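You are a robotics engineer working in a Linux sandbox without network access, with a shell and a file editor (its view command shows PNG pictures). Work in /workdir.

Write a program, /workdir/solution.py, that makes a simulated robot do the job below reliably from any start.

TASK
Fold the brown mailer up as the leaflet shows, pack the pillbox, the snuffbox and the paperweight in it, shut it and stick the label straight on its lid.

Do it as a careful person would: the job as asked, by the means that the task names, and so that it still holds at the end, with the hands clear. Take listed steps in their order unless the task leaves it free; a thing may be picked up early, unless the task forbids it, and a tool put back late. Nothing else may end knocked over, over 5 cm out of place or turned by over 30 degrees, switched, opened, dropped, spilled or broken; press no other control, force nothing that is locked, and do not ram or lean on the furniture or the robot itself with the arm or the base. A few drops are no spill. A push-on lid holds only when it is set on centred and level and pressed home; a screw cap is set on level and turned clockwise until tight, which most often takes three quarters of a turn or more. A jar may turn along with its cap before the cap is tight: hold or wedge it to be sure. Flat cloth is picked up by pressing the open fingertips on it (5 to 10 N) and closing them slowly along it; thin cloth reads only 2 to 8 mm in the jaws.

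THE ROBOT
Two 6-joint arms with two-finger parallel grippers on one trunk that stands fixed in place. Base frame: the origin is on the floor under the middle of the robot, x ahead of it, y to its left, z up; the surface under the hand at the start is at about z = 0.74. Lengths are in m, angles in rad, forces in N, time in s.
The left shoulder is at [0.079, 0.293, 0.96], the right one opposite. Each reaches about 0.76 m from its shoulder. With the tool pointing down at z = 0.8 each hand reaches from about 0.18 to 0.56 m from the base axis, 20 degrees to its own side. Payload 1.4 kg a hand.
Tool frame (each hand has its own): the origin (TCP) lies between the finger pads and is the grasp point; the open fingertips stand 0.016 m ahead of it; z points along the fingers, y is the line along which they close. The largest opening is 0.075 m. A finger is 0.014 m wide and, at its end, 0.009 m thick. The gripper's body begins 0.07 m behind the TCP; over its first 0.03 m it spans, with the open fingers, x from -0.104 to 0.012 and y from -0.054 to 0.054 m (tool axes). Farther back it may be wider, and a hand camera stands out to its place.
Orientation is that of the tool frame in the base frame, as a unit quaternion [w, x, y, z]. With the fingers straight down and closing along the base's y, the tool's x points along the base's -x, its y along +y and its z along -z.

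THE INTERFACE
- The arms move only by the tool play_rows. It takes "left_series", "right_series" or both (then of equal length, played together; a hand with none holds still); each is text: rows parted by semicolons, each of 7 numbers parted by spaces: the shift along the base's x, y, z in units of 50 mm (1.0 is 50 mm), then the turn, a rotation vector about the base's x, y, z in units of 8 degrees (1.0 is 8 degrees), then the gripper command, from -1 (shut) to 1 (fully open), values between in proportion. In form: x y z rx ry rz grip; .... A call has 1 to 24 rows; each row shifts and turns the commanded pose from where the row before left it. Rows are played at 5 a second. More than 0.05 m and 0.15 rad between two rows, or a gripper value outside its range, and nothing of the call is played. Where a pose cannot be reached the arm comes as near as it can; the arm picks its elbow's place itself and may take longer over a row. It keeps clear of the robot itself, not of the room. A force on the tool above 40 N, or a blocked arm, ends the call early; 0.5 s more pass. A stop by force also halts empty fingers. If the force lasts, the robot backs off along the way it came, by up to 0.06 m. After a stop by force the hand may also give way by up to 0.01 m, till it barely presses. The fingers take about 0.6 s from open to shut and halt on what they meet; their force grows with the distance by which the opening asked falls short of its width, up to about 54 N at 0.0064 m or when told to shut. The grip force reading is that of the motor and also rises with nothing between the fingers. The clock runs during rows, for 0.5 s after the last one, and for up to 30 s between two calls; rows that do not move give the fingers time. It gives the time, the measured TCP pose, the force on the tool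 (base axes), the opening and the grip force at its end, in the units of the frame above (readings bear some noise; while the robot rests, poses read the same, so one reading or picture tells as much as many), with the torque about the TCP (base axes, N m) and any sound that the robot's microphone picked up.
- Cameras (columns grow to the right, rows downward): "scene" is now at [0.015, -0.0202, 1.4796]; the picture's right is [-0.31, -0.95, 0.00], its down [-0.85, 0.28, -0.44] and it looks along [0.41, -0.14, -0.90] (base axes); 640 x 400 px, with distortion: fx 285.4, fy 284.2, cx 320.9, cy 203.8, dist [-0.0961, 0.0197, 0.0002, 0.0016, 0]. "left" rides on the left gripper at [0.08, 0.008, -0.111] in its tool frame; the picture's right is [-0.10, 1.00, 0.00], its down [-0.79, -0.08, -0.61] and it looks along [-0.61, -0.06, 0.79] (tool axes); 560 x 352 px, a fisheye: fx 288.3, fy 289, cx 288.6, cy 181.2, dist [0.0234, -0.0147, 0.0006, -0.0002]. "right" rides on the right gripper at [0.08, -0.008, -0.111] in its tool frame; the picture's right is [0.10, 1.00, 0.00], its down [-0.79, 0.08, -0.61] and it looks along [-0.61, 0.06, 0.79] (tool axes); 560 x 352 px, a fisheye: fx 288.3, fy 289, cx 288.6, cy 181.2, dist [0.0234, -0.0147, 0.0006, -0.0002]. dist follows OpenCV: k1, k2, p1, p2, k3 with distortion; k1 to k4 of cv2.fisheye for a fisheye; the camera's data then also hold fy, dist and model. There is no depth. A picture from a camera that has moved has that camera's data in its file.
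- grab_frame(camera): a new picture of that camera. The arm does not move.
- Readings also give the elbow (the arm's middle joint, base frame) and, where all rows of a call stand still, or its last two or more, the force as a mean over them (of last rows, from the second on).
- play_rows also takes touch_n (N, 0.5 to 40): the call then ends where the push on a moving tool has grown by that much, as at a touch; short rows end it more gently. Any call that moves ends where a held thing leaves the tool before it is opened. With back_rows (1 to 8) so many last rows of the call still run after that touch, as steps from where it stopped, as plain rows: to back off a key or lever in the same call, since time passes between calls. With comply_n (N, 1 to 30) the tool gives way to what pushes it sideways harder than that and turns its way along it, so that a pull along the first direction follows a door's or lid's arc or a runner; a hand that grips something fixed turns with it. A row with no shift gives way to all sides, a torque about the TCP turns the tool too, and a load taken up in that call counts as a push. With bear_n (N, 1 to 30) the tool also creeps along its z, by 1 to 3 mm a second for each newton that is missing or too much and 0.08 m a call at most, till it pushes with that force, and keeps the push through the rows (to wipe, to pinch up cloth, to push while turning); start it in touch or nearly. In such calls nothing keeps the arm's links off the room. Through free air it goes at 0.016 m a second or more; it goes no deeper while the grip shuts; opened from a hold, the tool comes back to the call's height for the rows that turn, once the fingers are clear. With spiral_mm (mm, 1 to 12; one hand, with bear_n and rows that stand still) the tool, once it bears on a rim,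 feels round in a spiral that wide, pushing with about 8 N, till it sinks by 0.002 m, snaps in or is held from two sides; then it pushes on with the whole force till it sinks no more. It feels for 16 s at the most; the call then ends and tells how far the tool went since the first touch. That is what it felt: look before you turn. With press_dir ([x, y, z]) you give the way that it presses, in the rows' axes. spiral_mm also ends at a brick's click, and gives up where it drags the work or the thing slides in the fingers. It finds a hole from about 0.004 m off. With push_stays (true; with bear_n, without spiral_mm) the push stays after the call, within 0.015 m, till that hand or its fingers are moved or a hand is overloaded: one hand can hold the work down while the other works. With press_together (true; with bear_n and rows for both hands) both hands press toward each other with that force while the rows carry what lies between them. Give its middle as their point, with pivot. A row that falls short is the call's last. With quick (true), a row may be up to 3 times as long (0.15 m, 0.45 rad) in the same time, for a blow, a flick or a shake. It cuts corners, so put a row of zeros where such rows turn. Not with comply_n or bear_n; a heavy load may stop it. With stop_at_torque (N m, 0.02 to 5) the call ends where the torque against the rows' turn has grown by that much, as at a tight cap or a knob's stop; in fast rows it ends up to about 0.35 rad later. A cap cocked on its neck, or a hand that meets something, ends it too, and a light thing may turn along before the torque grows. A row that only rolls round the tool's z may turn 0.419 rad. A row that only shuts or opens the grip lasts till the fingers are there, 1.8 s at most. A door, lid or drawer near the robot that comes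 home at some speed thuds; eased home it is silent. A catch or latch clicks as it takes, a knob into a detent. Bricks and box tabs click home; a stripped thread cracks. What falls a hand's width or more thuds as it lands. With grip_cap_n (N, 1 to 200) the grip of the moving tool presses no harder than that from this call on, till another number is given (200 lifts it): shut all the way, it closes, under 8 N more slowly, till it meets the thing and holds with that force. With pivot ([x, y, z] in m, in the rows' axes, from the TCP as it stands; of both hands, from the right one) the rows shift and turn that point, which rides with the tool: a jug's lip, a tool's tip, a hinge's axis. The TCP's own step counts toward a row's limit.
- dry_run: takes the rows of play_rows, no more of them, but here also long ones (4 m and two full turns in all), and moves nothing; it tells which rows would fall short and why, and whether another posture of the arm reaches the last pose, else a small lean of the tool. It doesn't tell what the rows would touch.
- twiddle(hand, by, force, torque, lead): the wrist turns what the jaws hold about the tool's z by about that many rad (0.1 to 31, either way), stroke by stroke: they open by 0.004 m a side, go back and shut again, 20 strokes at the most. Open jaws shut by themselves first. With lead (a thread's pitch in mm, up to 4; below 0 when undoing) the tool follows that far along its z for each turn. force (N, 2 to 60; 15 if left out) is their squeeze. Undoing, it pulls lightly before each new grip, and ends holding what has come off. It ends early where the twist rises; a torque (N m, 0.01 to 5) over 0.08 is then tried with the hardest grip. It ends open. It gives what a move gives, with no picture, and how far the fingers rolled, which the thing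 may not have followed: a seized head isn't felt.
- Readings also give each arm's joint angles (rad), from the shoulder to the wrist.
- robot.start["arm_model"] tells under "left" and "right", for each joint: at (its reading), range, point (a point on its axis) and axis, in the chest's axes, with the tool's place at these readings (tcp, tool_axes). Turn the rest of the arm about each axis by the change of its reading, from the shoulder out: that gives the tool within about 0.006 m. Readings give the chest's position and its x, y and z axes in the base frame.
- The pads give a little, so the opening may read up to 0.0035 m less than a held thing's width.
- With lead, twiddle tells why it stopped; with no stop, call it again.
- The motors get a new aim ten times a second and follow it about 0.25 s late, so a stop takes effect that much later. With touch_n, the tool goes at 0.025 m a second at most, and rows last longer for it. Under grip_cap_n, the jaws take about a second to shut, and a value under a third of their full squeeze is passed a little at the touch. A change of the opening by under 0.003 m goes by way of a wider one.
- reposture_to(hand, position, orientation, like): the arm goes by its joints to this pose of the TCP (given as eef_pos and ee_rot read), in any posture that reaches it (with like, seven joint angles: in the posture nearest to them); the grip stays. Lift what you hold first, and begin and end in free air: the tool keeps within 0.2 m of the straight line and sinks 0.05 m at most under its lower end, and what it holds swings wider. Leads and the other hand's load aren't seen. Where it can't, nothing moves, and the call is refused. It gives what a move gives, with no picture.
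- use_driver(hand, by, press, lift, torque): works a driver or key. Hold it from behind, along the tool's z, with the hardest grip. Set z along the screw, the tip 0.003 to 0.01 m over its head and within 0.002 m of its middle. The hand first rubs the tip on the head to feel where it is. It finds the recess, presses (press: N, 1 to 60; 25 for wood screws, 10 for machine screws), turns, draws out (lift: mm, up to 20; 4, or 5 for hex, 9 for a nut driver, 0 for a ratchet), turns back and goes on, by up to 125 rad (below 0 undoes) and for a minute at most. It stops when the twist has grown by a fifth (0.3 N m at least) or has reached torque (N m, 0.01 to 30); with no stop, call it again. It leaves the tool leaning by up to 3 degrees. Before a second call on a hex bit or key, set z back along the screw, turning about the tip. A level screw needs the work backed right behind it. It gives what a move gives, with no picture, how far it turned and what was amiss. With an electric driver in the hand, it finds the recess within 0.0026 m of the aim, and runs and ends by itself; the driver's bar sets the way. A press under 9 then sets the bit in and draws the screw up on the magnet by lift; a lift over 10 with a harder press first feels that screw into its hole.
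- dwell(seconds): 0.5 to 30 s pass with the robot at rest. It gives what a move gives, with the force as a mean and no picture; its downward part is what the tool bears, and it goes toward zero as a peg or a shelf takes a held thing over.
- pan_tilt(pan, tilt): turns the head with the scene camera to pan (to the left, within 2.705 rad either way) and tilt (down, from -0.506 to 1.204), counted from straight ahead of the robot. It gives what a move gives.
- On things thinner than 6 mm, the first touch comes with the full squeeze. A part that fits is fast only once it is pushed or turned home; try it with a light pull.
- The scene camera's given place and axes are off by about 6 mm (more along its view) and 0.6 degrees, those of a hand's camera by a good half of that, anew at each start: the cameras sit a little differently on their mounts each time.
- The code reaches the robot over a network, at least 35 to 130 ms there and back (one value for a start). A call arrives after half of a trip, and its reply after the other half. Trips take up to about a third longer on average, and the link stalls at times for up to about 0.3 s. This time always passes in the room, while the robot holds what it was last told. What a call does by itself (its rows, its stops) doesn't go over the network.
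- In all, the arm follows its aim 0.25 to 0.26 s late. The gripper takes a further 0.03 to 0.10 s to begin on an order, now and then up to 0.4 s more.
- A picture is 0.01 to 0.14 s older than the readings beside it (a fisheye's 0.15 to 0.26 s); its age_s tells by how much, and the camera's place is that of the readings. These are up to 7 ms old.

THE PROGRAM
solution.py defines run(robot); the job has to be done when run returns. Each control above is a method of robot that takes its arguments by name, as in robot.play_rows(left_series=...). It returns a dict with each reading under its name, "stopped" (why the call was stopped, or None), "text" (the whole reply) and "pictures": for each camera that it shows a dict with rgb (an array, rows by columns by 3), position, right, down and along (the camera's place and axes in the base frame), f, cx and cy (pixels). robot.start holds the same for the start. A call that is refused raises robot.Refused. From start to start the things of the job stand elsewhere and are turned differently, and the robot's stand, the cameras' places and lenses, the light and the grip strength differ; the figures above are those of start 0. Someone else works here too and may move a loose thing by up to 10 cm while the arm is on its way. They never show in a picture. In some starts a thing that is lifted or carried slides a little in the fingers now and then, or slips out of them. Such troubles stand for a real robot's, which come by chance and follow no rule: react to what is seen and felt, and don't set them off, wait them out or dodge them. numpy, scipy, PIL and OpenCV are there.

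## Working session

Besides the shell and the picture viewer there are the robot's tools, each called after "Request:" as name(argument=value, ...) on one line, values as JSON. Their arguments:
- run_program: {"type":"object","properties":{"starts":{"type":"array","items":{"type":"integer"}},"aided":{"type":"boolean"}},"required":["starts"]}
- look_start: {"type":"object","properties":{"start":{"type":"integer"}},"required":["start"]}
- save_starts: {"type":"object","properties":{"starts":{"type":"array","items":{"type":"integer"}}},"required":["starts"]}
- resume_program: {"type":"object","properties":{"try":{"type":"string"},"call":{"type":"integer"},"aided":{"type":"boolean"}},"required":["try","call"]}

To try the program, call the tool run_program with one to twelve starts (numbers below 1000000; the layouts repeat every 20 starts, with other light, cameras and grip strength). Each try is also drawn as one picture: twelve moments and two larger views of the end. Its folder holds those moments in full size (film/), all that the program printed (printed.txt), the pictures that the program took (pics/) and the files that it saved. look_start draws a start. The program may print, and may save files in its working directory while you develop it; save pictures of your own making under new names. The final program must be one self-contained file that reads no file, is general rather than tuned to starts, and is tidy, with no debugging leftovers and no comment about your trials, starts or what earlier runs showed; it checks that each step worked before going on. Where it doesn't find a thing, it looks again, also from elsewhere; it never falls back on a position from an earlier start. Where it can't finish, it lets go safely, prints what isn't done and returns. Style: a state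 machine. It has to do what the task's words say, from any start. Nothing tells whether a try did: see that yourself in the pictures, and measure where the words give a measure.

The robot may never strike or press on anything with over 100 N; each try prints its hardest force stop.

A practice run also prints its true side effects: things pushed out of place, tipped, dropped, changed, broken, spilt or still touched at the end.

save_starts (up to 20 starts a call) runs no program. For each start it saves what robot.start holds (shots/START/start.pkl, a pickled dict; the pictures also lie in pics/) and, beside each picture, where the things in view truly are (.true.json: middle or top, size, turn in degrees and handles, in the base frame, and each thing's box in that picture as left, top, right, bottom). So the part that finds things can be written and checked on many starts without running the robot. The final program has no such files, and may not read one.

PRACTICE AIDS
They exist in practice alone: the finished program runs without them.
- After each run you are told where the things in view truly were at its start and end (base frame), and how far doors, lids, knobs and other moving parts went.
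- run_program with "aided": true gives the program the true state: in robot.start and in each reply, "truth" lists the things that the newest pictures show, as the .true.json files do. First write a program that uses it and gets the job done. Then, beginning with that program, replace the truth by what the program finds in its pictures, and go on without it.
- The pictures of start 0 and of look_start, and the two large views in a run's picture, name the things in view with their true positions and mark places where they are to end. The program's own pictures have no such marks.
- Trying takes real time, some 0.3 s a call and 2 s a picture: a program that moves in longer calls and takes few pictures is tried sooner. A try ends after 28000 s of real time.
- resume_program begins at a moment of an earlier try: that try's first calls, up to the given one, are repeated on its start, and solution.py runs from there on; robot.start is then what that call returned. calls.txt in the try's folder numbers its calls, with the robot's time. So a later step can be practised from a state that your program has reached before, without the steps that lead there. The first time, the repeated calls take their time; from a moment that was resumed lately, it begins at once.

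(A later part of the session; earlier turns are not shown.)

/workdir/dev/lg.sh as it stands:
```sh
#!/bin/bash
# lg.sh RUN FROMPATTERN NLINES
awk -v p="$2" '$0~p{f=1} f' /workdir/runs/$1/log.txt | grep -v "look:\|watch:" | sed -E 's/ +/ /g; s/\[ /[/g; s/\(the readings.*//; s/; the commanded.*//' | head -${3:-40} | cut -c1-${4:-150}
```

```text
truly, parts that move: brown mailer left inner wall turns from 90 (shut) to 0 (open) degrees: -0 at the start, -0.1 to 110.6 on the way, 95.2 at the end; brown mailer left front ear turns from 90 (shut) to 0 (open) degrees: -0 at the start, -23.2 to 154.6 on the way, 89.4 at the end; brown mailer left wall top turns from 90 (shut) to 0 (open) degrees: -0 at the start, -1 to 98.5 on the way, 84 at the end; brown mailer right lid wing turns from 90 (shut) to 0 (open) degrees: 0 at the start, 0 to 142.7 on the way, 88 at the end; brown mailer left outer wall turns from 90 (shut) to 0 (open) degrees: -0 at the start, -0.1 to 90.5 on the way, 89.5 at the end; brown mailer right inner wall turns from 90 (shut) to 0 (open) degrees: 0 at the start, 0 to 111.3 on the way, 95.5 at the end; brown mailer right back ear turns from 90 (shut) to 0 (open) degrees: 0 at the start, -29.1 to 149.2 on the way, 89.5 at the end; brown mailer right wall top turns from 90 (shut) to 0 (open) degrees: -0 at the start, -0.5 to 98.7 on the way, 83.7 at the end
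FAILURE check_parcel could not see the label lie straight on the lid
end t=1105 cpu=91 F=91 B=91 lid=57 tuck=64 Lw=88 Rw=88 | (402.3 -23.8 18.7)

start 149: the program ran to its end; ended at 1088 s after 545 calls; force stops 0; side effects: none; picture: runs/102_start149/film.png
truly, at the start (base frame, m): brown mailer middle [0.344, 0.06, 0.741], turned -75.0 degrees; pillbox middle [0.632, 0.274, 0.751], turned 78.0 degrees; brown mailer inside top [0.348, 0.061, 0.743], turned -75.0 degrees; snuffbox middle [0.359, 0.376, 0.751], turned 16.0 degrees; paperweight middle [0.433, 0.281, 0.751], turned -127.0 degrees; label middle [0.403, -0.24, 0.815], turned -123.0 degrees; brown mailer right front ear middle [0.299, -0.073, 0.741], turned to -0.0 degrees (shut 90.0, open 0.0); brown mailer front wall middle [0.268, 0.04, 0.741], turned to 0.0 degrees (shut 90.0, open 0.0); brown mailer right outer wall middle [0.376, -0.062, 0.741], turned to -0.0 degrees (shut 90.0, open 0.0); brown mailer right wall top middle [0.384, -0.092, 0.741], turned to -0.0 degrees (shut 90.0, open 0.0); brown mailer right inner wall middle [0.392, -0.121, 0.741], turned to 0.0 degrees (shut 90.0, open 0.0); brown mailer left wall top middle [0.304, 0.212, 0.741], turned to -0.0 degrees (shut 90.0, open 0.0); brown mailer left inner wall middle [0.296, 0.241, 0.741], turned to -0.0 degrees (shut 90.0, open 0.0); brown mailer left outer wall middle [0.312, 0.182, 0.741], turned to -0.0 degrees (shut 90.0, open 0.0); brown mailer left front ear middle [0.239, 0.154, 0.741], turned to -0.0 degrees (shut 90.0, open 0.0); brown mailer right back ear middle [0.449, -0.034, 0.741], turned to 0.0 degrees (shut 90.0, open 0.0)
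truly, at the end (base frame, m): label middle [0.431, -0.03, 0.796], turned -59.0 degrees; label feeder middle [0.442, -0.264, 0.777], turned -123.0 degrees; brown mailer left wall top middle [0.374, 0.071, 0.797], turned to 83.0 degrees (shut 90.0, open 0.0); brown mailer left outer wall middle [0.372, 0.074, 0.769], turned to 89.5 degrees (shut 90.0, open 0.0); brown mailer left inner wall middle [0.375, 0.067, 0.771], turned to 96.2 degrees (shut 90.0, open 0.0); brown mailer left lid wing middle [0.378, 0.064, 0.774], turned to 88.9 degrees (shut 90.0, open 0.0); brown mailer right wall top middle [0.466, -0.096, 0.797], turned to 79.7 degrees (shut 90.0, open 0.0); brown mailer right outer wall middle [0.468, -0.099, 0.769], turned to 89.6 degrees (shut 90.0, open 0.0); brown mailer right inner wall middle [0.464, -0.092, 0.771], turned to 99.4 degrees (shut 90.0, open 0.0); brown mailer front wall middle [0.375, -0.038, 0.769], turned to 89.0 degrees (shut 90.0, open 0.0)
truly, parts that move: brown mailer right front ear turns from 90 (shut) to 0 (open) degrees: -0 at the start, -26 to 146.2 on the way, 89.4 at the end; brown mailer front wall turns from 90 (shut) to 0 (open) degrees: 0 at the start, 0 to 147.5 on the way, 89 at the end; brown mailer right outer wall turns from 90 (shut) to 0 (open) degrees: -0 at the start, -0 to 90.5 on the way, 89.6 at the end; brown mailer right wall top turns from 90 (shut) to 0 (open) degrees: -0 at the start, -0.6 to 92.8 on the way, 79.7 at the end; brown mailer right inner wall turns from 90 (shut) to 0 (open) degrees: 0 at the start, 0 to 111.2 on the way, 99.4 at the end; brown mailer left wall top turns from 90 (shut) to 0 (open) degrees: -0 at the start, -0.9 to 99.1 on the way, 83 at the end; brown mailer left inner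 wall turns from 90 (shut) to 0 (open) degrees: -0 at the start, -0 to 110.3 on the way, 96.2 at the end; brown mailer left outer wall turns from 90 (shut) to 0 (open) degrees: -0 at the start, -0.1 to 90.5 on the way, 89.5 at the end
end t=1088 cpu=89 F=89 B=91 lid=91 tuck=88 Lw=89 Rw=89 | (419.9 -12.6 29.1)

start 169: the program ran to its end; ended at 1051 s after 530 calls; force stops 0; side effects: none; picture: runs/102_start169/film.png
truly, at the start (base frame, m): brown mailer middle [0.344, 0.06, 0.741], turned -75.0 degrees; pillbox middle [0.632, 0.274, 0.751], turned 78.0 degrees; brown mailer inside top [0.348, 0.061, 0.743], turned -75.0 degrees; snuffbox middle [0.359, 0.376, 0.751], turned 16.0 degrees; paperweight middle [0.433, 0.281, 0.751], turned -127.0 degrees; label middle [0.403, -0.24, 0.815], turned -123.0 degrees; brown mailer right front ear middle [0.299, -0.073, 0.741], turned to -0.0 degrees (shut 90.0, open 0.0); brown mailer front wall middle [0.268, 0.04, 0.741], turned to 0.0 degrees (shut 90.0, open 0.0); brown mailer left inner wall middle [0.296, 0.241, 0.741], turned to -0.0 degrees (shut 90.0, open 0.0); brown mailer right outer wall middle [0.376, -0.062, 0.741], turned to -0.0 degrees (shut 90.0, open 0.0); brown mailer left wall top middle [0.304, 0.212, 0.741], turned to -0.0 degrees (shut 90.0, open 0.0); brown mailer right wall top middle [0.384, -0.092, 0.741], turned to -0.0 degrees (shut 90.0, open 0.0); brown mailer left outer wall middle [0.312, 0.182, 0.741], turned to -0.0 degrees (shut 90.0, open 0.0); brown mailer right inner wall middle [0.392, -0.121, 0.741], turned to 0.0 degrees (shut 90.0, open 0.0); brown mailer left front ear middle [0.239, 0.154, 0.741], turned to -0.0 degrees (shut 90.0, open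 0.0); brown mailer left back ear middle [0.389, 0.193, 0.741], turned to 0.0 degrees (shut 90.0, open 0.0)
truly, at the end (base frame, m): label middle [0.438, -0.01, 0.797], turned -60.0 degrees; label feeder middle [0.442, -0.264, 0.777], turned -123.0 degrees; brown mailer left wall top middle [0.376, 0.091, 0.797], turned to 80.7 degrees (shut 90.0, open 0.0); brown mailer left outer wall middle [0.375, 0.094, 0.769], turned to 89.6 degrees (shut 90.0, open 0.0); brown mailer left inner wall middle [0.378, 0.088, 0.771], turned to 98.5 degrees (shut 90.0, open 0.0); brown mailer left lid wing middle [0.381, 0.085, 0.775], turned to 88.9 degrees (shut 90.0, open 0.0); brown mailer right wall top middle [0.472, -0.073, 0.797], turned to 80.8 degrees (shut 90.0, open 0.0); brown mailer right outer wall middle [0.474, -0.076, 0.769], turned to 89.6 degrees (shut 90.0, open 0.0); brown mailer right lid wing middle [0.468, -0.066, 0.775], turned to 88.8 degrees (shut 90.0, open 0.0); brown mailer right inner wall middle [0.47, -0.07, 0.771], turned to 98.4 degrees (shut 90.0, open 0.0); brown mailer front wall middle [0.379, -0.017, 0.769], turned to 89.0 degrees (shut 90.0, open 0.0)
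truly, parts that move: brown mailer right front ear turns from 90 (shut) to 0 (open) degrees: -0 at the start, -25.8 to 149 on the way, 89.4 at the end; brown mailer front wall turns from 90 (shut) to 0 (open) degrees: 0 at the start, 0 to 147.5 on the way, 89 at the end; brown mailer left inner wall turns from 90 (shut) to 0 (open) degrees: -0 at the start, -0 to 110.6 on the way, 98.5 at the end; brown mailer right outer wall turns from 90 (shut) to 0 (open) degrees: -0 at the start, -0 to 90.5 on the way, 89.6 at the end; brown mailer left wall top turns from 90 (shut) to 0 (open) degrees: -0 at the start, -0.8 to 97.6 on the way, 80.7 at the end; brown mailer right wall top turns from 90 (shut) to 0 (open) degrees: -0 at the start, -0.5 to 94.8 on the way, 80.8 at the end; brown mailer left outer wall turns from 90 (shut) to 0 (open) degrees: -0 at the start, -0.1 to 90.5 on the way, 89.6 at the end; brown mailer right inner wall turns from 90 (shut) to 0 (open) degrees: 0 at the start, 0 to 111.7 on the way, 98.4 at the end
end t=1050 cpu=89 F=89 B=91 lid=90 tuck=89 Lw=89 Rw=89 | (424.1 9.0 30.2)

start 141: the program ran to its end; ended at 1082 s after 525 calls; force stops 2, the hardest at 40 N; side effects: none; picture: runs/102_start141/film.png
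truly, at the start (base frame, m): brown mailer middle [0.332, 0.015, 0.741], turned -101.0 degrees; pillbox middle [0.419, 0.37, 0.751], turned -180.0 degrees; brown mailer inside top [0.336, 0.014, 0.743], turned -101.0 degrees; snuffbox middle [0.407, 0.28, 0.751], turned 41.0 degrees; paperweight middle [0.547, 0.294, 0.751], turned 164.0 degrees; label middle [0.478, -0.236, 0.815], turned -115.0 degrees; brown mailer front wall middle [0.254, 0.03, 0.741], turned to 0.0 degrees (shut 90.0, open 0.0); brown mailer right front ear middle [0.234, -0.086, 0.741], turned to -0.0 degrees (shut 90.0, open 0.0); brown mailer right outer wall middle [0.308, -0.109, 0.741], turned to -0.0 degrees (shut 90.0, open 0.0); brown mailer left inner wall middle [0.366, 0.199, 0.741], turned to -0.0 degrees (shut 90.0, open 0.0); brown mailer right wall top middle [0.303, -0.139, 0.741], turned to -0.0 degrees (shut 90.0, open 0.0); brown mailer back wall middle [0.41, 0.0, 0.741], turned to -0.0 degrees (shut 90.0, open 0.0); brown mailer left wall top middle [0.361, 0.169, 0.741], turned to -0.0 degrees (shut 90.0, open 0.0); brown mailer right back ear middle [0.386, -0.115, 0.741], turned to 0.0 degrees (shut 90.0, open 0.0); brown mailer right inner wall middle [0.297, -0.169, 0.741], turned to 0.0 degrees (shut 90.0, open 0.0); brown mailer left front ear middle [0.277, 0.145, 0.741], turned to -0.0 degrees (shut 90.0, open 0.0)
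truly, at the end (base frame, m): label middle [0.428, -0.022, 0.796], turned -62.0 degrees; label feeder middle [0.519, -0.256, 0.777], turned -115.0 degrees; brown mailer left wall top middle [0.367, 0.084, 0.797], turned to 81.6 degrees (shut 90.0, open 0.0); brown mailer left outer wall middle [0.365, 0.087, 0.769], turned to 89.5 degrees (shut 90.0, open 0.0); brown mailer left inner wall middle [0.369, 0.081, 0.771], turned to 97.5 degrees (shut 90.0, open 0.0); brown mailer left lid wing middle [0.371, 0.078, 0.774], turned to 88.9 degrees (shut 90.0, open 0.0); brown mailer right wall top middle [0.462, -0.08, 0.797], turned to 82.7 degrees (shut 90.0, open 0.0); brown mailer right outer wall middle [0.464, -0.083, 0.769], turned to 89.5 degrees (shut 90.0, open 0.0); brown mailer right inner wall middle [0.461, -0.077, 0.771], turned to 96.5 degrees (shut 90.0, open 0.0)
truly, parts that move: brown mailer front wall turns from 90 (shut) to 0 (open) degrees: 0 at the start, 0 to 146.2 on the way, 89 at the end; brown mailer right front ear turns from 90 (shut) to 0 (open) degrees: -0 at the start, -22.2 to 138.8 on the way, 89.4 at the end; brown mailer right outer wall turns from 90 (shut) to 0 (open) degrees: -0 at the start, -0 to 90.6 on the way, 89.5 at the end; brown mailer left inner wall turns from 90 (shut) to 0 (open) degrees: -0 at the start, -0 to 110.6 on the way, 97.5 at the end; brown mailer right wall top turns from 90 (shut) to 0 (open) degrees: -0 at the start, -0.5 to 97.4 on the way, 82.7 at the end; brown mailer back wall turns from 90 (shut) to 0 (open) degrees: -0 at the start, -0 to 147.5 on the way, 91.4 at the end; brown mailer left wall top turns from 90 (shut) to 0 (open) degrees: -0 at the start, -0.9 to 97.9 on the way, 81.6 at the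 end; brown mailer right back ear turns from 90 (shut) to 0 (open) degrees: 0 at the start, -30.9 to 145.7 on the way, 89.5 at the end
end t=1082 cpu=84 F=89 B=91 lid=91 tuck=88 Lw=89 Rw=89 | (414.7 2.0 30.2)

start 129: the program ran to its end; ended at 1063 s after 529 calls; force stops 1, the hardest at 40 N; side effects: none; picture: runs/102_start129/film.png
truly, at the start (base frame, m): brown mailer middle [0.344, 0.06, 0.741], turned -75.0 degrees; pillbox middle [0.632, 0.274, 0.751], turned 78.0 degrees; brown mailer inside top [0.348, 0.061, 0.743], turned -75.0 degrees; snuffbox middle [0.359, 0.376, 0.751], turned 16.0 degrees; paperweight middle [0.433, 0.281, 0.751], turned -127.0 degrees; label middle [0.403, -0.24, 0.815], turned -123.0 degrees; brown mailer left inner wall middle [0.296, 0.241, 0.741], turned to -0.0 degrees (shut 90.0, open 0.0); brown mailer left wall top middle [0.304, 0.212, 0.741], turned to -0.0 degrees (shut 90.0, open 0.0); brown mailer left outer wall middle [0.312, 0.182, 0.741], turned to -0.0 degrees (shut 90.0, open 0.0); brown mailer left back ear middle [0.389, 0.193, 0.741], turned to 0.0 degrees (shut 90.0, open 0.0); brown mailer left front ear middle [0.239, 0.154, 0.741], turned to -0.0 degrees (shut 90.0, open 0.0); label feeder middle [0.442, -0.264, 0.777], turned -123.0 degrees; brown mailer left lid wing middle [0.469, 0.203, 0.741], turned to 0.0 degrees (shut 90.0, open 0.0); brown mailer back wall middle [0.421, 0.08, 0.741], turned to -0.0 degrees (shut 90.0, open 0.0); brown mailer front wall middle [0.268, 0.04, 0.741], turned to 0.0 degrees (shut 90.0, open 0.0); brown mailer lid middle [0.495, 0.1, 0.741], turned to -0.0 degrees (shut 90.0, open 0.0)
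truly, at the end (base frame, m): label middle [0.435, -0.031, 0.796], turned -57.0 degrees; label feeder middle [0.442, -0.264, 0.777], turned -123.0 degrees; brown mailer left wall top middle [0.375, 0.075, 0.797], turned to 82.3 degrees (shut 90.0, open 0.0); brown mailer left outer wall middle [0.374, 0.078, 0.769], turned to 89.5 degrees (shut 90.0, open 0.0); brown mailer left inner wall middle [0.377, 0.072, 0.771], turned to 96.9 degrees (shut 90.0, open 0.0); brown mailer left lid wing middle [0.38, 0.069, 0.774], turned to 88.9 degrees (shut 90.0, open 0.0); brown mailer right wall top middle [0.467, -0.091, 0.797], turned to 83.4 degrees (shut 90.0, open 0.0); brown mailer right outer wall middle [0.469, -0.094, 0.769], turned to 89.5 degrees (shut 90.0, open 0.0); brown mailer right inner wall middle [0.465, -0.088, 0.771], turned to 95.8 degrees (shut 90.0, open 0.0); brown mailer front wall middle [0.376, -0.033, 0.769], turned to 89.0 degrees (shut 90.0, open 0.0)
truly, parts that move: brown mailer left inner wall turns from 90 (shut) to 0 (open) degrees: -0 at the start, -0 to 110.9 on the way, 96.9 at the end; brown mailer left wall top turns from 90 (shut) to 0 (open) degrees: -0 at the start, -1 to 97.3 on the way, 82.3 at the end; brown mailer left outer wall turns from 90 (shut) to 0 (open) degrees: -0 at the start, -0 to 90.5 on the way, 89.5 at the end; brown mailer left back ear turns from 90 (shut) to 0 (open) degrees: 0 at the start, -33.2 to 153.9 on the way, 89.4 at the end; brown mailer left front ear turns from 90 (shut) to 0 (open) degrees: -0 at the start, -26.8 to 160.2 on the way, 89.5 at the end; brown mailer left lid wing turns from 90 (shut) to 0 (open) degrees: 0 at the start, -0.6 to 144.1 on the way, 88.9 at the end; brown mailer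 back wall turns from 90 (shut) to 0 (open) degrees: -0 at the start, -0 to 147.6 on the way, 91.4 at the end; brown mailer front wall turns from 90 (shut) to 0 (open) degrees: 0 at the start, 0 to 147.8 on the way, 89 at the end
end t=1063 cpu=87 F=89 B=91 lid=91 tuck=88 Lw=89 Rw=89 | (421.2 -8.0 28.9)

start 214: the program ran to its end; ended at 1271 s after 636 calls; force stops 0; side effects: none; picture: runs/102_start214/film.png
truly, at the start (base frame, m): brown mailer middle [0.208, 0.09, 0.741], turned -90.0 degrees; pillbox middle [0.218, 0.499, 0.751], turned -69.0 degrees; brown mailer inside top [0.212, 0.09, 0.743], turned -90.0 degrees; snuffbox middle [0.355, 0.329, 0.751], turned 148.0 degrees; paperweight middle [0.376, 0.444, 0.751], turned 172.0 degrees; label middle [0.334, -0.255, 0.815], turned -115.0 degrees; brown mailer right back ear middle [0.285, -0.027, 0.741], turned to 0.0 degrees (shut 90.0, open 0.0); brown mailer back wall middle [0.287, 0.09, 0.741], turned to -0.0 degrees (shut 90.0, open 0.0); brown mailer right outer wall middle [0.208, -0.036, 0.741], turned to -0.0 degrees (shut 90.0, open 0.0); brown mailer right lid wing middle [0.365, -0.017, 0.741], turned to 0.0 degrees (shut 90.0, open 0.0); brown mailer right wall top middle [0.208, -0.067, 0.741], turned to -0.0 degrees (shut 90.0, open 0.0); brown mailer lid middle [0.364, 0.09, 0.741], turned to -0.0 degrees (shut 90.0, open 0.0); brown mailer right inner wall middle [0.208, -0.097, 0.741], turned to 0.0 degrees (shut 90.0, open 0.0); brown mailer front wall middle [0.129, 0.09, 0.741], turned to -0.0 degrees (shut 90.0, open 0.0); brown mailer left inner wall middle [0.208, 0.277, 0.741], turned to 0.0 degrees (shut 90.0, open 0.0); brown mailer tuck flap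 middle [0.438, 0.09, 0.741], turned to -0.0 degrees (shut 90.0, open 0.0)
truly, at the end (base frame, m): brown mailer middle [0.385, 0.028, 0.741], turned -87.0 degrees; pillbox middle [0.374, -0.033, 0.754], turned -23.0 degrees; brown mailer inside top [0.389, 0.028, 0.743], turned -87.0 degrees; snuffbox middle [0.361, 0.031, 0.754], turned 93.0 degrees; paperweight middle [0.372, 0.095, 0.754], turned -168.0 degrees; label middle [0.334, -0.255, 0.815], turned -115.0 degrees; brown mailer left lid wing middle [0.379, 0.115, 0.809], turned to 87.8 degrees (shut 90.0, open 0.0); brown mailer right lid wing middle [0.387, -0.06, 0.809], turned to 87.8 degrees (shut 90.0, open 0.0); brown mailer left wall top middle [0.381, 0.123, 0.797], turned to 85.7 degrees (shut 90.0, open 0.0); brown mailer tuck flap middle [0.33, 0.025, 0.853], turned to 36.8 degrees (shut 90.0, open 0.0); brown mailer right wall top middle [0.39, -0.067, 0.797], turned to 83.7 degrees (shut 90.0, open 0.0); brown mailer left outer wall middle [0.381, 0.126, 0.769], turned to 89.5 degrees (shut 90.0, open 0.0); brown mailer right outer wall middle [0.39, -0.071, 0.769], turned to 89.5 degrees (shut 90.0, open 0.0); brown mailer lid middle [0.394, 0.028, 0.825], turned to 53.7 degrees (shut 90.0, open 0.0); label feeder middle [0.376, -0.275, 0.777], turned -115.0 degrees; brown mailer front wall middle [0.334, 0.025, 0.769], turned to 91.4 degrees (shut 90.0, open 0.0)
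truly, parts that move: brown mailer right back ear turns from 90 (shut) to 0 (open) degrees: 0 at the start, -32.5 to 144.4 on the way, 89.5 at the end; brown mailer back wall turns from 90 (shut) to 0 (open) degrees: -0 at the start, -0 to 147.9 on the way, 91.4 at the end; brown mailer right outer wall turns from 90 (shut) to 0 (open) degrees: -0 at the start, -0 to 90.7 on the way, 89.5 at the end; brown mailer right lid wing turns from 90 (shut) to 0 (open) degrees: 0 at the start, 0 to 144.7 on the way, 87.8 at the end; brown mailer right wall top turns from 90 (shut) to 0 (open) degrees: -0 at the start, -0.5 to 96.1 on the way, 83.7 at the end; brown mailer lid turns from 90 (shut) to 0 (open) degrees: -0 at the start, -1.9 to 86.8 on the way, 53.7 at the end; brown mailer right inner wall turns from 90 (shut) to 0 (open) degrees: 0 at the start, 0 to 107 on the way, 95.6 at the end; brown mailer front wall turns from 90 (shut) to 0 (open) degrees: -0 at the start, -0 to 146.9 on the way, 91.4 at the end
FAILURE shut_lid could not shut the lid
end t=1270 cpu=115 F=91 B=91 lid=54 tuck=37 Lw=88 Rw=88 | (385.3 27.8 2.7)

start 206: the program ran to its end; ended at 975 s after 497 calls; force stops 2, the hardest at 40 N; side effects: none; picture: runs/102_start206/film.png
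truly, at the start (base frame, m): brown mailer middle [0.295, -0.026, 0.741], turned -86.0 degrees; pillbox middle [0.462, 0.172, 0.751], turned 75.0 degrees; brown mailer inside top [0.299, -0.026, 0.743], turned -86.0 degrees; snuffbox middle [0.511, 0.357, 0.751], turned -85.0 degrees; paperweight middle [0.416, 0.352, 0.751], turned -119.0 degrees; label middle [0.375, -0.325, 0.815], turned -112.0 degrees; brown mailer right outer wall middle [0.304, -0.152, 0.741], turned to -0.0 degrees (shut 90.0, open 0.0); brown mailer right back ear middle [0.381, -0.138, 0.741], turned to 0.0 degrees (shut 90.0, open 0.0); brown mailer right wall top middle [0.306, -0.183, 0.741], turned to -0.0 degrees (shut 90.0, open 0.0); brown mailer back wall middle [0.374, -0.021, 0.741], turned to -0.0 degrees (shut 90.0, open 0.0); brown mailer right front ear middle [0.226, -0.148, 0.741], turned to -0.0 degrees (shut 90.0, open 0.0); brown mailer right inner wall middle [0.308, -0.212, 0.741], turned to 0.0 degrees (shut 90.0, open 0.0); brown mailer front wall middle [0.217, -0.031, 0.741], turned to 0.0 degrees (shut 90.0, open 0.0); brown mailer right lid wing middle [0.459, -0.122, 0.741], turned to 0.0 degrees (shut 90.0, open 0.0); brown mailer lid middle [0.452, -0.016, 0.741], turned to -0.0 degrees (shut 90.0, open 0.0); brown mailer left inner wall middle [0.283, 0.16, 0.741], turned to -0.0 degrees (shut 90.0, open 0.0)
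truly, at the end (base frame, m): label middle [0.425, -0.022, 0.796], turned -59.0 degrees; label feeder middle [0.417, -0.342, 0.777], turned -112.0 degrees; brown mailer left wall top middle [0.367, 0.084, 0.797], turned to 83.9 degrees (shut 90.0, open 0.0); brown mailer left outer wall middle [0.365, 0.087, 0.769], turned to 89.5 degrees (shut 90.0, open 0.0); brown mailer left inner wall middle [0.369, 0.08, 0.771], turned to 95.3 degrees (shut 90.0, open 0.0); brown mailer left lid wing middle [0.372, 0.077, 0.774], turned to 88.9 degrees (shut 90.0, open 0.0); brown mailer right wall top middle [0.46, -0.082, 0.797], turned to 83.5 degrees (shut 90.0, open 0.0); brown mailer right outer wall middle [0.462, -0.085, 0.769], turned to 89.5 degrees (shut 90.0, open 0.0); brown mailer right inner wall middle [0.458, -0.079, 0.771], turned to 95.7 degrees (shut 90.0, open 0.0); brown mailer right lid wing middle [0.457, -0.075, 0.774], turned to 88.9 degrees (shut 90.0, open 0.0)
truly, parts that move: brown mailer right outer wall turns from 90 (shut) to 0 (open) degrees: -0 at the start, -0.1 to 90.5 on the way, 89.5 at the end; brown mailer right back ear turns from 90 (shut) to 0 (open) degrees: 0 at the start, -39.1 to 148 on the way, 89.4 at the end; brown mailer right wall top turns from 90 (shut) to 0 (open) degrees: -0 at the start, -0.5 to 99 on the way, 83.5 at the end; brown mailer back wall turns from 90 (shut) to 0 (open) degrees: -0 at the start, -0 to 149.8 on the way, 90.9 at the end; brown mailer right front ear turns from 90 (shut) to 0 (open) degrees: -0 at the start, -21.7 to 149 on the way, 89.4 at the end; brown mailer right inner wall turns from 90 (shut) to 0 (open) degrees: 0 at the start, 0 to 111 on the way, 95.7 at the end; brown mailer front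 wall turns from 90 (shut) to 0 (open) degrees: 0 at the start, 0 to 146 on the way, 89.5 at the end; brown mailer right lid wing turns from 90 (shut) to 0 (open) degrees: 0 at the start, 0 to 142.8 on the way, 88.9 at the end
end t=975 cpu=77 F=90 B=91 lid=92 tuck=88 Lw=89 Rw=89 | (413.5 0.8 29.3)

start 190: the program ran to its end; ended at 1091 s after 548 calls; force stops 0; side effects: none; picture: runs/102_start190/film.png
truly, at the start (base frame, m): brown mailer middle [0.324, -0.1, 0.741], turned -68.0 degrees; pillbox middle [0.289, 0.154, 0.751], turned 179.0 degrees; brown mailer inside top [0.327, -0.099, 0.743], turned -68.0 degrees; snuffbox middle [0.391, 0.14, 0.751], turned 11.0 degrees; paperweight middle [0.469, 0.112, 0.751], turned 85.0 degrees; label middle [0.309, -0.46, 0.815], turned -80.0 degrees; brown mailer right outer wall middle [0.37, -0.217, 0.741], turned to -0.0 degrees (shut 90.0, open 0.0); brown mailer right front ear middle [0.295, -0.238, 0.741], turned to -0.0 degrees (shut 90.0, open 0.0); brown mailer right wall top middle [0.382, -0.246, 0.741], turned to -0.0 degrees (shut 90.0, open 0.0); brown mailer right inner wall middle [0.393, -0.274, 0.741], turned to 0.0 degrees (shut 90.0, open 0.0); brown mailer right back ear middle [0.439, -0.18, 0.741], turned to 0.0 degrees (shut 90.0, open 0.0); brown mailer front wall middle [0.251, -0.129, 0.741], turned to 0.0 degrees (shut 90.0, open 0.0); brown mailer back wall middle [0.397, -0.071, 0.741], turned to -0.0 degrees (shut 90.0, open 0.0); brown mailer right lid wing middle [0.509, -0.141, 0.741], turned to 0.0 degrees (shut 90.0, open 0.0); brown mailer lid middle [0.469, -0.042, 0.741], turned to -0.0 degrees (shut 90.0, open 0.0); label feeder middle [0.353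, -0.452, 0.777], turned -80.0 degrees
truly, at the end (base frame, m): brown mailer middle [0.385, -0.006, 0.741], turned -91.0 degrees; pillbox middle [0.415, -0.073, 0.754], turned -133.0 degrees; brown mailer inside top [0.389, -0.006, 0.743], turned -91.0 degrees; snuffbox middle [0.411, -0.007, 0.754], turned 90.0 degrees; paperweight middle [0.417, 0.058, 0.754], turned 110.0 degrees; label middle [0.309, -0.46, 0.815], turned -80.0 degrees; brown mailer right lid wing middle [0.415, -0.096, 0.843], turned to 84.7 degrees (shut 90.0, open 0.0); brown mailer left lid wing middle [0.417, 0.082, 0.843], turned to 85.3 degrees (shut 90.0, open 0.0); brown mailer tuck flap middle [0.412, -0.007, 0.913], turned to 31.4 degrees (shut 90.0, open 0.0); brown mailer right wall top middle [0.384, -0.102, 0.797], turned to 83.6 degrees (shut 90.0, open 0.0); brown mailer left wall top middle [0.386, 0.089, 0.797], turned to 84.5 degrees (shut 90.0, open 0.0); brown mailer right outer wall middle [0.384, -0.105, 0.769], turned to 89.5 degrees (shut 90.0, open 0.0); brown mailer right inner wall middle [0.384, -0.098, 0.771], turned to 95.6 degrees (shut 90.0, open 0.0); brown mailer left outer wall middle [0.386, 0.092, 0.769], turned to 89.5 degrees (shut 90.0, open 0.0); brown mailer left inner wall middle [0.386, 0.085, 0.77], turned to 94.8 degrees (shut 90.0, open 0.0); brown mailer right back ear middle [0.417, -0.102, 0.77], turned to 89.4 degrees (shut 90.0, open 0.0)
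truly, parts that move: brown mailer right outer wall turns from 90 (shut) to 0 (open) degrees: -0 at the start, -0 to 90.5 on the way, 89.5 at the end; brown mailer right front ear turns from 90 (shut) to 0 (open) degrees: -0 at the start, -24.9 to 154.6 on the way, 89.4 at the end; brown mailer right wall top turns from 90 (shut) to 0 (open) degrees: -0 at the start, -0.5 to 99.5 on the way, 83.6 at the end; brown mailer right inner wall turns from 90 (shut) to 0 (open) degrees: 0 at the start, 0 to 111.1 on the way, 95.6 at the end; brown mailer right back ear turns from 90 (shut) to 0 (open) degrees: 0 at the start, -42.4 to 152 on the way, 89.4 at the end; brown mailer front wall turns from 90 (shut) to 0 (open) degrees: 0 at the start, 0 to 147.2 on the way, 91.3 at the end; brown mailer back wall turns from 90 (shut) to 0 (open) degrees: -0 at the start, -0 to 150.6 on the way, 82.9 at the end; brown mailer right lid wing turns from 90 (shut) to 0 (open) degrees: 0 at the start, -0.5 to 142.7 on the way, 84.7 at the end
FORCED flat tuck
FAILURE fold_tuck could not fold the tuck
end t=1090 cpu=92 F=91 B=83 lid=16 tuck=31 Lw=85 Rw=85 | (385.0 -6.4 -0.6)

start 196: the program ran to its end; ended at 1019 s after 517 calls; force stops 0; side effects: none; picture: runs/102_start196/film.png
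truly, at the start (base frame, m): brown mailer middle [0.369, -0.034, 0.741], turned -101.0 degrees; pillbox middle [0.295, 0.306, 0.751], turned -124.0 degrees; brown mailer inside top [0.373, -0.035, 0.743], turned -101.0 degrees; snuffbox middle [0.502, 0.289, 0.751], turned -43.0 degrees; paperweight middle [0.364, 0.264, 0.751], turned -109.0 degrees; label middle [0.346, -0.382, 0.815], turned -68.0 degrees; brown mailer right front ear middle [0.27, -0.134, 0.741], turned to -0.0 degrees (shut 90.0, open 0.0); brown mailer right outer wall middle [0.345, -0.157, 0.741], turned to -0.0 degrees (shut 90.0, open 0.0); brown mailer front wall middle [0.292, -0.018, 0.741], turned to 0.0 degrees (shut 90.0, open 0.0); brown mailer right wall top middle [0.339, -0.188, 0.741], turned to -0.0 degrees (shut 90.0, open 0.0); brown mailer left inner wall middle [0.406, 0.149, 0.741], turned to -0.0 degrees (shut 90.0, open 0.0); brown mailer left wall top middle [0.4, 0.12, 0.741], turned to -0.0 degrees (shut 90.0, open 0.0); brown mailer left front ear middle [0.316, 0.096, 0.741], turned to -0.0 degrees (shut 90.0, open 0.0); brown mailer right back ear middle [0.422, -0.164, 0.741], turned to 0.0 degrees (shut 90.0, open 0.0); brown mailer right inner wall middle [0.333, -0.217, 0.741], turned to 0.0 degrees (shut 90.0, open 0.0); brown mailer back wall middle [0.447, -0.049, 0.741], turned to -0.0 degrees (shut 90.0, open 0.0)
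truly, at the end (base frame, m): label middle [0.43, -0.021, 0.796], turned -61.0 degrees; label feeder middle [0.388, -0.365, 0.777], turned -68.0 degrees; brown mailer left wall top middle [0.37, 0.083, 0.797], turned to 83.0 degrees (shut 90.0, open 0.0); brown mailer left outer wall middle [0.368, 0.086, 0.769], turned to 89.5 degrees (shut 90.0, open 0.0); brown mailer left inner wall middle [0.372, 0.08, 0.771], turned to 96.2 degrees (shut 90.0, open 0.0); brown mailer left lid wing middle [0.374, 0.076, 0.774], turned to 88.9 degrees (shut 90.0, open 0.0); brown mailer right wall top middle [0.462, -0.084, 0.797], turned to 86.3 degrees (shut 90.0, open 0.0); brown mailer right outer wall middle [0.464, -0.087, 0.769], turned to 89.5 degrees (shut 90.0, open 0.0); brown mailer right inner wall middle [0.46, -0.08, 0.77], turned to 92.9 degrees (shut 90.0, open 0.0)
truly, parts that move: brown mailer right front ear turns from 90 (shut) to 0 (open) degrees: -0 at the start, -22.8 to 147.1 on the way, 89.4 at the end; brown mailer right outer wall turns from 90 (shut) to 0 (open) degrees: -0 at the start, -0 to 90.7 on the way, 89.5 at the end; brown mailer front wall turns from 90 (shut) to 0 (open) degrees: 0 at the start, 0 to 146.4 on the way, 89 at the end; brown mailer right wall top turns from 90 (shut) to 0 (open) degrees: -0 at the start, -0.4 to 99.3 on the way, 86.3 at the end; brown mailer left inner wall turns from 90 (shut) to 0 (open) degrees: -0 at the start, -0 to 107.7 on the way, 96.2 at the end; brown mailer left wall top turns from 90 (shut) to 0 (open) degrees: -0 at the start, -0.8 to 98.6 on the way, 83 at the end; brown mailer left front ear turns from 90 (shut) to 0 (open) degrees: -0 at the start, -22.8 to 152.3 on the way, 89.4 at the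 end; brown mailer right back ear turns from 90 (shut) to 0 (open) degrees: 0 at the start, -38.3 to 151 on the way, 89.4 at the end
FORCED flat tuck
end t=1019 cpu=83 F=89 B=91 lid=91 tuck=88 Lw=89 Rw=89 | (416.0 -0.3 28.9)

start 197: the program ran to its end; ended at 1068 s after 547 calls; force stops 1, the hardest at 40 N; side effects: none; picture: runs/102_start197/film.png
truly, at the start (base frame, m): brown mailer middle [0.27, -0.012, 0.741], turned -73.0 degrees; pillbox middle [0.213, 0.335, 0.751], turned -85.0 degrees; brown mailer inside top [0.274, -0.011, 0.743], turned -73.0 degrees; snuffbox middle [0.329, 0.216, 0.751], turned 19.0 degrees; paperweight middle [0.252, 0.232, 0.751], turned -21.0 degrees; label middle [0.463, -0.358, 0.815], turned -71.0 degrees; brown mailer left back ear middle [0.31, 0.123, 0.741], turned to 0.0 degrees (shut 90.0, open 0.0); brown mailer left lid wing middle [0.389, 0.135, 0.741], turned to 0.0 degrees (shut 90.0, open 0.0); brown mailer left inner wall middle [0.216, 0.167, 0.741], turned to -0.0 degrees (shut 90.0, open 0.0); brown mailer left wall top middle [0.225, 0.138, 0.741], turned to -0.0 degrees (shut 90.0, open 0.0); brown mailer front wall middle [0.194, -0.035, 0.741], turned to 0.0 degrees (shut 90.0, open 0.0); brown mailer right outer wall middle [0.306, -0.133, 0.741], turned to -0.0 degrees (shut 90.0, open 0.0); brown mailer left outer wall middle [0.234, 0.109, 0.741], turned to -0.0 degrees (shut 90.0, open 0.0); brown mailer right front ear middle [0.229, -0.147, 0.741], turned to -0.0 degrees (shut 90.0, open 0.0); brown mailer back wall middle [0.346, 0.011, 0.741], turned to -0.0 degrees (shut 90.0, open 0.0); brown mailer right wall top middle [0.315, -0.162, 0.741], turned to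 -0.0 degrees (shut 90.0, open 0.0)
truly, at the end (base frame, m): label middle [0.43, -0.016, 0.796], turned -61.0 degrees; label feeder middle [0.506, -0.343, 0.777], turned -71.0 degrees; brown mailer left wall top middle [0.368, 0.088, 0.797], turned to 81.5 degrees (shut 90.0, open 0.0); brown mailer left outer wall middle [0.366, 0.091, 0.769], turned to 89.5 degrees (shut 90.0, open 0.0); brown mailer left inner wall middle [0.37, 0.085, 0.771], turned to 97.7 degrees (shut 90.0, open 0.0); brown mailer left lid wing middle [0.373, 0.081, 0.774], turned to 88.9 degrees (shut 90.0, open 0.0); brown mailer right wall top middle [0.463, -0.077, 0.797], turned to 81.2 degrees (shut 90.0, open 0.0); brown mailer right outer wall middle [0.465, -0.08, 0.769], turned to 89.6 degrees (shut 90.0, open 0.0); brown mailer right inner wall middle [0.461, -0.074, 0.771], turned to 98.0 degrees (shut 90.0, open 0.0)
truly, parts that move: brown mailer left back ear turns from 90 (shut) to 0 (open) degrees: 0 at the start, -32.2 to 146.6 on the way, 89.5 at the end; brown mailer left lid wing turns from 90 (shut) to 0 (open) degrees: 0 at the start, -0.7 to 143.7 on the way, 88.9 at the end; brown mailer left inner wall turns from 90 (shut) to 0 (open) degrees: -0 at the start, -0.4 to 110 on the way, 97.7 at the end; brown mailer left wall top turns from 90 (shut) to 0 (open) degrees: -0 at the start, -0.8 to 97.8 on the way, 81.5 at the end; brown mailer front wall turns from 90 (shut) to 0 (open) degrees: 0 at the start, 0 to 145.8 on the way, 89 at the end; brown mailer right outer wall turns from 90 (shut) to 0 (open) degrees: -0 at the start, -0 to 90.5 on the way, 89.6 at the end; brown mailer left outer wall turns from 90 (shut) to 0 (open) degrees: -0 at the start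, -0 to 90.5 on the way, 89.5 at the end; brown mailer right front ear turns from 90 (shut) to 0 (open) degrees: -0 at the start, -21.1 to 146.3 on the way, 89.4 at the end
FORCED flat tuck
end t=1068 cpu=88 F=89 B=91 lid=91 tuck=88 Lw=89 Rw=89 | (415.5 5.5 29.9)
```

```bash
cd /workdir; for d in runs/102_*; do echo "$(basename $d): $(grep -E 'lift_edge:17' $d/log.txt | head -6 | awk -F'|' '{printf "[%s]", $2}') => $(grep -E '== raise_back_wall' $d/log.txt | head -2| sed -E 's/.*real=[0-9]+://; s/\|.*//; s/[LR][FB]e=-?[0-9]+//g' | tr '\n' ';') | tuck: $(grep -E '== fold_tuck' $d/log.txt | sed -E 's/.*real=[0-9]+://; s/[LR][FB]?[ewoti]=-?[0-9]+//g; s/\|.*//' | head -2| tr '\n' ';') FELT $(grep FELT $d/log.txt | head -12 | sed 's/FELT//' | tr -d '\n')"; done | sed 's/ \+/ /g; s/\[ /[/g' | cut -c1-420
```

```text
102_start129: [B=27 lid=13 Lw=10 ][B=64 lid=12 Lw=9 ] => B=148 lid=1 Lw=1 Rw=1 ; | tuck: F=89 B=83 lid=1 tuck=47 ; FELT [-12 124 24 52] [-5 130 29 42] [-5 130 29 42] [-5 130 29 42] [-5 130 29 42] [-5 130 29 42] [29 131 35 41] [29 131 35 41] [50 128 31 41] [51 125 30 40] [44 137 38 49] [56 108 20 34]
102_start141: [B=28 lid=13 Lw=11 ][B=63 lid=12 Lw=11 ] => B=148 lid=1 Lw=1 Rw=1 ; | tuck: F=90 B=84 lid=1 tuck=46 ; FELT [-5 126 24 40] [-5 126 24 40] [-5 126 24 40] [-5 126 24 40] [-5 126 24 40] [35 126 33 39] [35 126 33 39] [59 122 30 37] [59 121 29 37] [53 135 39 45] [63 101 18 32] [46 144 48 56]
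102_start149: [B=27 lid=13 Lw=12 ][B=63 lid=12 Lw=10 ] => B=148 lid=1 Lw=1 Rw=1 ; | tuck: F=90 B=87 lid=1 tuck=44 ; FELT [-2 141 30 37] [-2 141 30 37] [-2 141 30 37] [-2 141 30 37] [-2 141 30 37] [20 130 33 42] [20 130 33 42] [45 127 33 41] [46 127 32 41] [38 138 40 50] [52 110 23 34] [28 146 47 60]
102_start169: [B=27 lid=13 Lw=12 ][B=62 lid=12 Lw=10 ] => B=147 lid=1 Lw=1 Rw=1 ; | tuck: F=89 B=84 lid=1 tuck=46 ; FELT [-14 124 24 56] [-11 133 33 54] [-3 134 32 42] [-3 134 32 42] [-3 134 32 42] [-3 134 32 42] [-3 134 32 42] [23 135 38 46] [23 135 38 46] [42 135 35 47] [43 134 35 46] [35 144 43 56]
102_start172: [B=26 lid=14 Lw=11 ][B=61 lid=12 Lw=10 ] => B=147 lid=1 Lw=1 Lt=-1 Li=1 Rw=1 ; | tuck: F=89 B=84 lid=1 tuck=46 ; FELT [-6 126 24 41] [-6 126 24 41] [-6 126 24 41] [-6 126 24 41] [-6 126 24 41] [34 144 38 39] [34 144 38 39] [48 134 31 43] [54 125 29 40] [47 137 38 49] [59 107 19 34] [39 146 46 59]
102_start181: [B=27 lid=13 Lw=11 ][B=62 lid=12 Lw=11 ] => B=79 lid=1 Lw=2 Rw=1 ; | tuck: FELT 
102_start189: [B=28 lid=13 Lw=10 ][B=62 lid=12 Lw=10 ] => B=149 lid=1 Lw=1 Rw=1 ; | tuck: F=89 B=85 lid=1 tuck=46 ; FELT [-8 139 36 50] [-8 139 36 50] [-8 139 36 50] [-8 139 36 50] [-8 139 36 50] [22 135 37 46] [22 135 37 46] [45 134 35 46] [46 133 35 45] [38 143 43 55] [52 119 26 37] [27 150 49 65]
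102_start190: [B=27 lid=13 Rw=12 ][B=64 lid=12 Rw=10 ] => B=151 lid=1 Rw=1 ; | tuck: F=89 B=91 lid=35 tuck=-8 ; F=89 B=83 lid=23 tuck=33 ; FELT [9 132 35 42] [9 132 35 42] [9 132 35 42] [9 132 35 42] [9 132 35 42] [46 126 39 31] [46 126 39 31] [47 126 39 31] [38 138 47 41] [53 105 30 24] [27 145 53 53] [58 75 20 22]
102_start196: [B=26 lid=14 Rw=12 ][B=63 lid=12 Rw=12 ] => B=150 lid=1 Rw=1 ; | tuck: F=89 B=86 tuck=-6 ; F=89 B=85 lid=1 tuck=46 ; FELT [-5 127 24 38] [-5 127 24 38] [-5 127 24 38] [-5 127 24 38] [-5 127 24 38] [34 128 32 38] [34 128 32 38] [57 123 27 35] [64 112 25 33] [59 129 36 40] [67 89 14 30] [53 141 46 50]
102_start197: [B=28 lid=13 Lw=12 ][B=64 lid=12 Lw=10 ] => B=147 lid=1 Lw=1 ; | tuck: F=89 B=85 tuck=-1 ; F=89 B=84 lid=1 tuck=47 ; FELT [-5 128 25 39] [-5 128 25 39] [-5 128 25 39] [-5 128 25 39] [-5 128 25 39] [34 127 34 39] [34 127 34 39] [56 122 28 37] [57 120 28 36] [52 134 37 45] [62 100 17 31] [44 144 46 55]
102_start206: [B=28 lid=13 Lw=12 ][B=64 lid=12 Lw=10 ] => B=150 lid=2 Lw=1 Rw=1 ; | tuck: F=89 B=86 lid=1 tuck=46 ; FELT [-2 127 25 38] [-2 127 25 38] [-2 127 25 38] [-2 127 25 38] [-2 127 25 38] [34 125 31 36] [34 125 31 36] [60 115 27 34] [60 115 27 33] [55 131 37 41] [64 93 16 30] [48 142 46 52]
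102_start214: [B=27 lid=14 Lw=12 ][B=63 lid=12 Lw=11 ] => B=148 lid=1 Lw=1 Rw=1 ; | tuck: F=89 B=84 lid=1 tuck=46 ; F=91 B=91 lid=20 tuck=37 ; FELT [-11 139 34 49] [-11 139 34 49] [-11 139 34 49] [-11 139 34 49] [-11 139 34 49] [19 134 34 45] [19 134 34 45] [40 135 33 47] [41 134 33 46] [32 144 40 55] [48 121 25 38] [22 151 46 64]
```

```bash
cd /workdir && for s in 214 172 189; do echo "------ $s"; dev/lg.sh 102_start$s "== fold_wings" 200 175 | sed -E 's/[LR][FB]?[eotiw]=-?[0-9]+ //g' | awk '/== fold_tuck/{f=1} f' | grep -v "fly:3" | head -38; done
```

```text
------ 214
== fold_tuck from call 414 t=839 real=1278: F=89 B=84 lid=1 tuck=46 | (390.0 28.4 0.0)
 428 hold_down:7 l[-67 49 1] d[7 -1 2] g0 | F=89 B=84 lid=1 tuck=46 | (390.0 28.4 -0.1)
 429 wedge_tuck:13 r[63 5 191] d[-2 0 -2] g61 | F=89 B=84 lid=1 tuck=46 | (389.8 28.6 -0.2)
 430 wedge_tuck:14 r[45 15 122] d[-20 -10 14] g34 | F=89 B=84 lid=-2 tuck=46 | (386.9 29.4 -1.7)
 FELT [-11 139 34 49]
 FELT [-11 139 34 49]
 FELT [-11 139 34 49]
 FELT [-11 139 34 49]
 FELT [-11 139 34 49]
 431 lower_lid:17 r[12 14 114] d[-5 -9 2] g35 | F=89 B=91 lid=13 tuck=45 | (386.8 29.6 -1.4)
 FELT [19 134 34 45]
 FELT [19 134 34 45]
 432 lower_lid:17 r[-6 12 96] d[-8 -7 -2] g35 | F=89 B=91 lid=36 tuck=48 | (387.6 30.0 -2.1)
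 FELT [40 135 33 47]
 433 close_lid:13 l[-88 94 59] d[1 1 3] g0 | F=89 B=91 lid=36 tuck=48 | (387.8 30.1 -2.2)
 FELT [41 134 33 46]
 FELT [32 144 40 55]
 FELT [48 121 25 38]
 FELT [22 151 46 64]
 FELT [53 103 16 33]
 GLANCE (396.5 38.4 0.1) -> (394.2 41.9 -1.7) true (387.9 30.1 -2.1)
 FELT [39 137 35 48]
 FELT [39 137 35 48]
 438 lower_lid:17 r[-19 5 78] d[-10 -5 -10] g35 | F=89 B=91 lid=54 tuck=45 | (386.9 36.1 -3.3)
 FELT [57 133 33 45]
 439 lower_lid:17 r[-21 5 76] d[-8 -4 -8] g36 | F=89 B=91 lid=55 tuck=44 | (386.9 36.1 -3.3)
 FELT [60 131 33 44]
 440 lower_lid:17 r[-24 5 72] d[-5 -5 -5] g37 | F=89 B=91 lid=56 tuck=42 | (386.9 36.1 -3.3)
 FELT [63 127 32 43]
 [call 441] stopped in row 1 (right hand): the arm was blocked
 443 lower_lid:17 STOP r[-11 4 92] d[-2 0 -2] g34 | F=89 B=91 lid=48 tuck=48 | (387.9 38.2 -3.9)
 FELT [44 139 29 48]
 444 close_lid:20 r[-12 3 92] d[-1 0 -2] g74 | F=89 B=91 lid=44 tuck=50 | (387.9 38.2 -3.9)
 445 leave_lid:3 r[-13 4 184] d[0 -1 1] g74 | F=89 B=91 lid=25 tuck=43 | (387.7 38.2 -4.0)
 SEEN q316 2.0s F=88 B=106 tuck=46 (394.4 47.5 -3.4) err(7 11 0.2) lid 0/21 tuck 46/38
== shut_lid from call 427 t=879 real=1351: F=89 B=91 lid=22 tuck=38 | (387.3 37.0 -3.6)
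 451 hold_down:7 l[-65 48 1] d[5 0 2] g0 | F=89 B=91 lid=22 tuck=38 | (387.2 37.0 -3.6)
 452 wedge_tuck:13 r[6 6 179] d[0 -1 0] g61 | F=89 B=91 lid=22 tuck=38 | (387.1 36.9 -3.7)
------ 172
== fold_tuck from call 418 t=852 real=1255: F=89 B=84 lid=1 tuck=46 | (402.1 36.4 1.1)
 432 hold_down:7 l[-65 51 2] d[5 -3 2] g0 | F=89 B=84 lid=1 tuck=46 | (402.1 36.4 1.0)
 433 wedge_tuck:13 r[73 5 197] d[-1 0 -1] g61 | F=89 B=84 lid=1 tuck=46 | (402.0 36.3 0.9)
 434 wedge_tuck:14 r[41 6 134] d[-13 -1 4] g35 | F=89 B=84 lid=6 tuck=127 | (402.0 36.3 0.9)
 FELT [-6 126 24 41]
 FELT [-6 126 24 41]
 FELT [-6 126 24 41]
 FELT [-6 126 24 41]
 FELT [-6 126 24 41]
 435 lower_lid:17 r[4 17 103] d[2 -12 17] g26 | F=89 B=91 lid=22 tuck=151 | (395.4 29.9 -4.7)
 FELT [34 144 38 39]
 FELT [34 144 38 39]
 436 lower_lid:17 r[-12 16 91] d[-4 -11 5] g33 | F=89 B=91 lid=37 tuck=142 | (393.2 29.3 -5.8) t3
 FELT [48 134 31 43]
 437 close_lid:13 l[-88 98 63] d[0 -3 -1] g0 | F=89 B=91 lid=37 tuck=138 | (384.5 32.9 -4.3) t1
 FELT [54 125 29 40]
 FELT [47 137 38 49]
 FELT [59 107 19 34]
 FELT [39 146 46 59]
 FELT [62 85 8 32]
 GLANCE (400.8 39.8 1.1) -> (381.5 38.4 -4.4) true (382.5 33.3 -4.9)
 FELT [42 144 44 56]
 FELT [42 144 44 56]
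 MOVED brown mailer 20 mm [0.363, 0.033, 0.741] -100.0 0 call 442
 MOVED pillbox 25 mm [0.359, -0.028, 0.754] 134.0 0 call 442
 MOVED snuffbox 20 mm [0.343, 0.036, 0.754] -100.0 0 call 442
 442 lower_lid:17 r[-46 10 74] d[-6 -7 -4] g35 | F=89 B=91 lid=50 tuck=138 | (363.0 33.2 -9.7)
 FELT [64 123 28 38]
 443 lower_lid:17 r[-47 9 71] d[-4 -6 -1] g36 | F=89 B=91 lid=52 tuck=137 | (363.0 33.2 -9.7)
 FELT [67 120 28 38]
 FELT [67 120 28 38]
 FELT [62 134 39 46]
 FELT [70 100 17 33]
 FELT [56 144 49 57]
 FELT [72 78 5 33]
 GLANCE (381.5 38.4 -4.4) -> (361.6 38.2 -9.2) true (363.0 33.2 -9.7)
 FELT [58 142 46 53]
 448 close_lid:17 r[-64 -8 77] d[-25 5 -19] g49 | F=89 B=91 lid=61 tuck=120 | (359.0 47.2 -10.3)
------ 189
== fold_tuck from call 422 t=833 real=1253: F=89 B=85 lid=1 tuck=46 | (388.8 41.0 3.6)
 436 hold_down:7 l[-68 50 2] d[8 -2 1] g0 | F=89 B=85 lid=1 tuck=46 | (388.7 41.0 3.6)
 437 wedge_tuck:13 r[66 4 203] d[2 1 -8] g61 | F=89 B=85 lid=1 tuck=46 | (388.6 40.9 3.5)
 [call 438] stopped in row 10 (right hand): the held thing left the tool
 441 wedge_tuck:14 l[-67 52 2] d[7 -4 2] g0 r[42 13 121] d[-15 -8 16] g35 | F=89 B=88 lid=-4 tuck=136 | (389.0 38.3 3.0)
 441 wedge_tuck:14 r[42 13 121] d[-15 -8 16] g35 | F=89 B=88 lid=-4 tuck=136 | (389.0 38.3 3.0)
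 FELT [-8 139 36 50]
 FELT [-8 139 36 50]
 FELT [-8 139 36 50]
 FELT [-8 139 36 50]
 FELT [-8 139 36 50]
 442 lower_lid:17 r[10 13 110] d[-3 -8 7] g35 | F=89 B=91 lid=12 tuck=137 | (383.2 38.1 2.2) t1
 FELT [22 135 37 46]
 FELT [22 135 37 46]
 443 lower_lid:17 r[-9 12 91] d[-5 -7 3] g35 | F=89 B=91 lid=36 tuck=137 | (383.0 38.0 2.0) t1
 FELT [45 134 35 46]
 444 close_lid:13 l[-87 97 61] d[-1 -2 1] g0 | F=89 B=91 lid=37 tuck=137 | (381.8 37.9 1.3)
 FELT [46 133 35 45]
 FELT [38 143 43 55]
 FELT [52 119 26 37]
 FELT [27 150 49 65]
 FELT [57 100 16 32]
 GLANCE (395.9 41.4 3.2) -> (389.2 40.1 1.4) true (381.7 37.9 1.4)
 FELT [41 139 40 51]
 FELT [41 139 40 51]
 449 lower_lid:17 r[-26 9 75] d[-7 -4 -7] g35 | F=89 B=91 lid=52 tuck=137 | (372.7 39.3 0.2)
 FELT [61 130 32 43]
 450 lower_lid:17 r[-28 10 72] d[-6 -5 -5] g36 | F=89 B=91 lid=54 tuck=136 | (372.7 39.3 0.2)
 FELT [63 128 33 42]
 451 lower_lid:17 r[-32 11 64] d[-1 -6 3] g35 | F=89 B=91 lid=62 tuck=138 | (372.7 39.3 0.2)
 FELT [71 123 32 37]
 FELT [71 123 32 37]
 FELT [68 137 43 46]
 FELT [74 103 20 32]
 FELT [62 146 54 57]
 FELT [76 80 9 31]
 GLANCE (389.2 40.1 1.4) -> (380.0 41.6 -0.1) true (372.5 39.3 0.3)
 FELT [69 134 41 44]
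```

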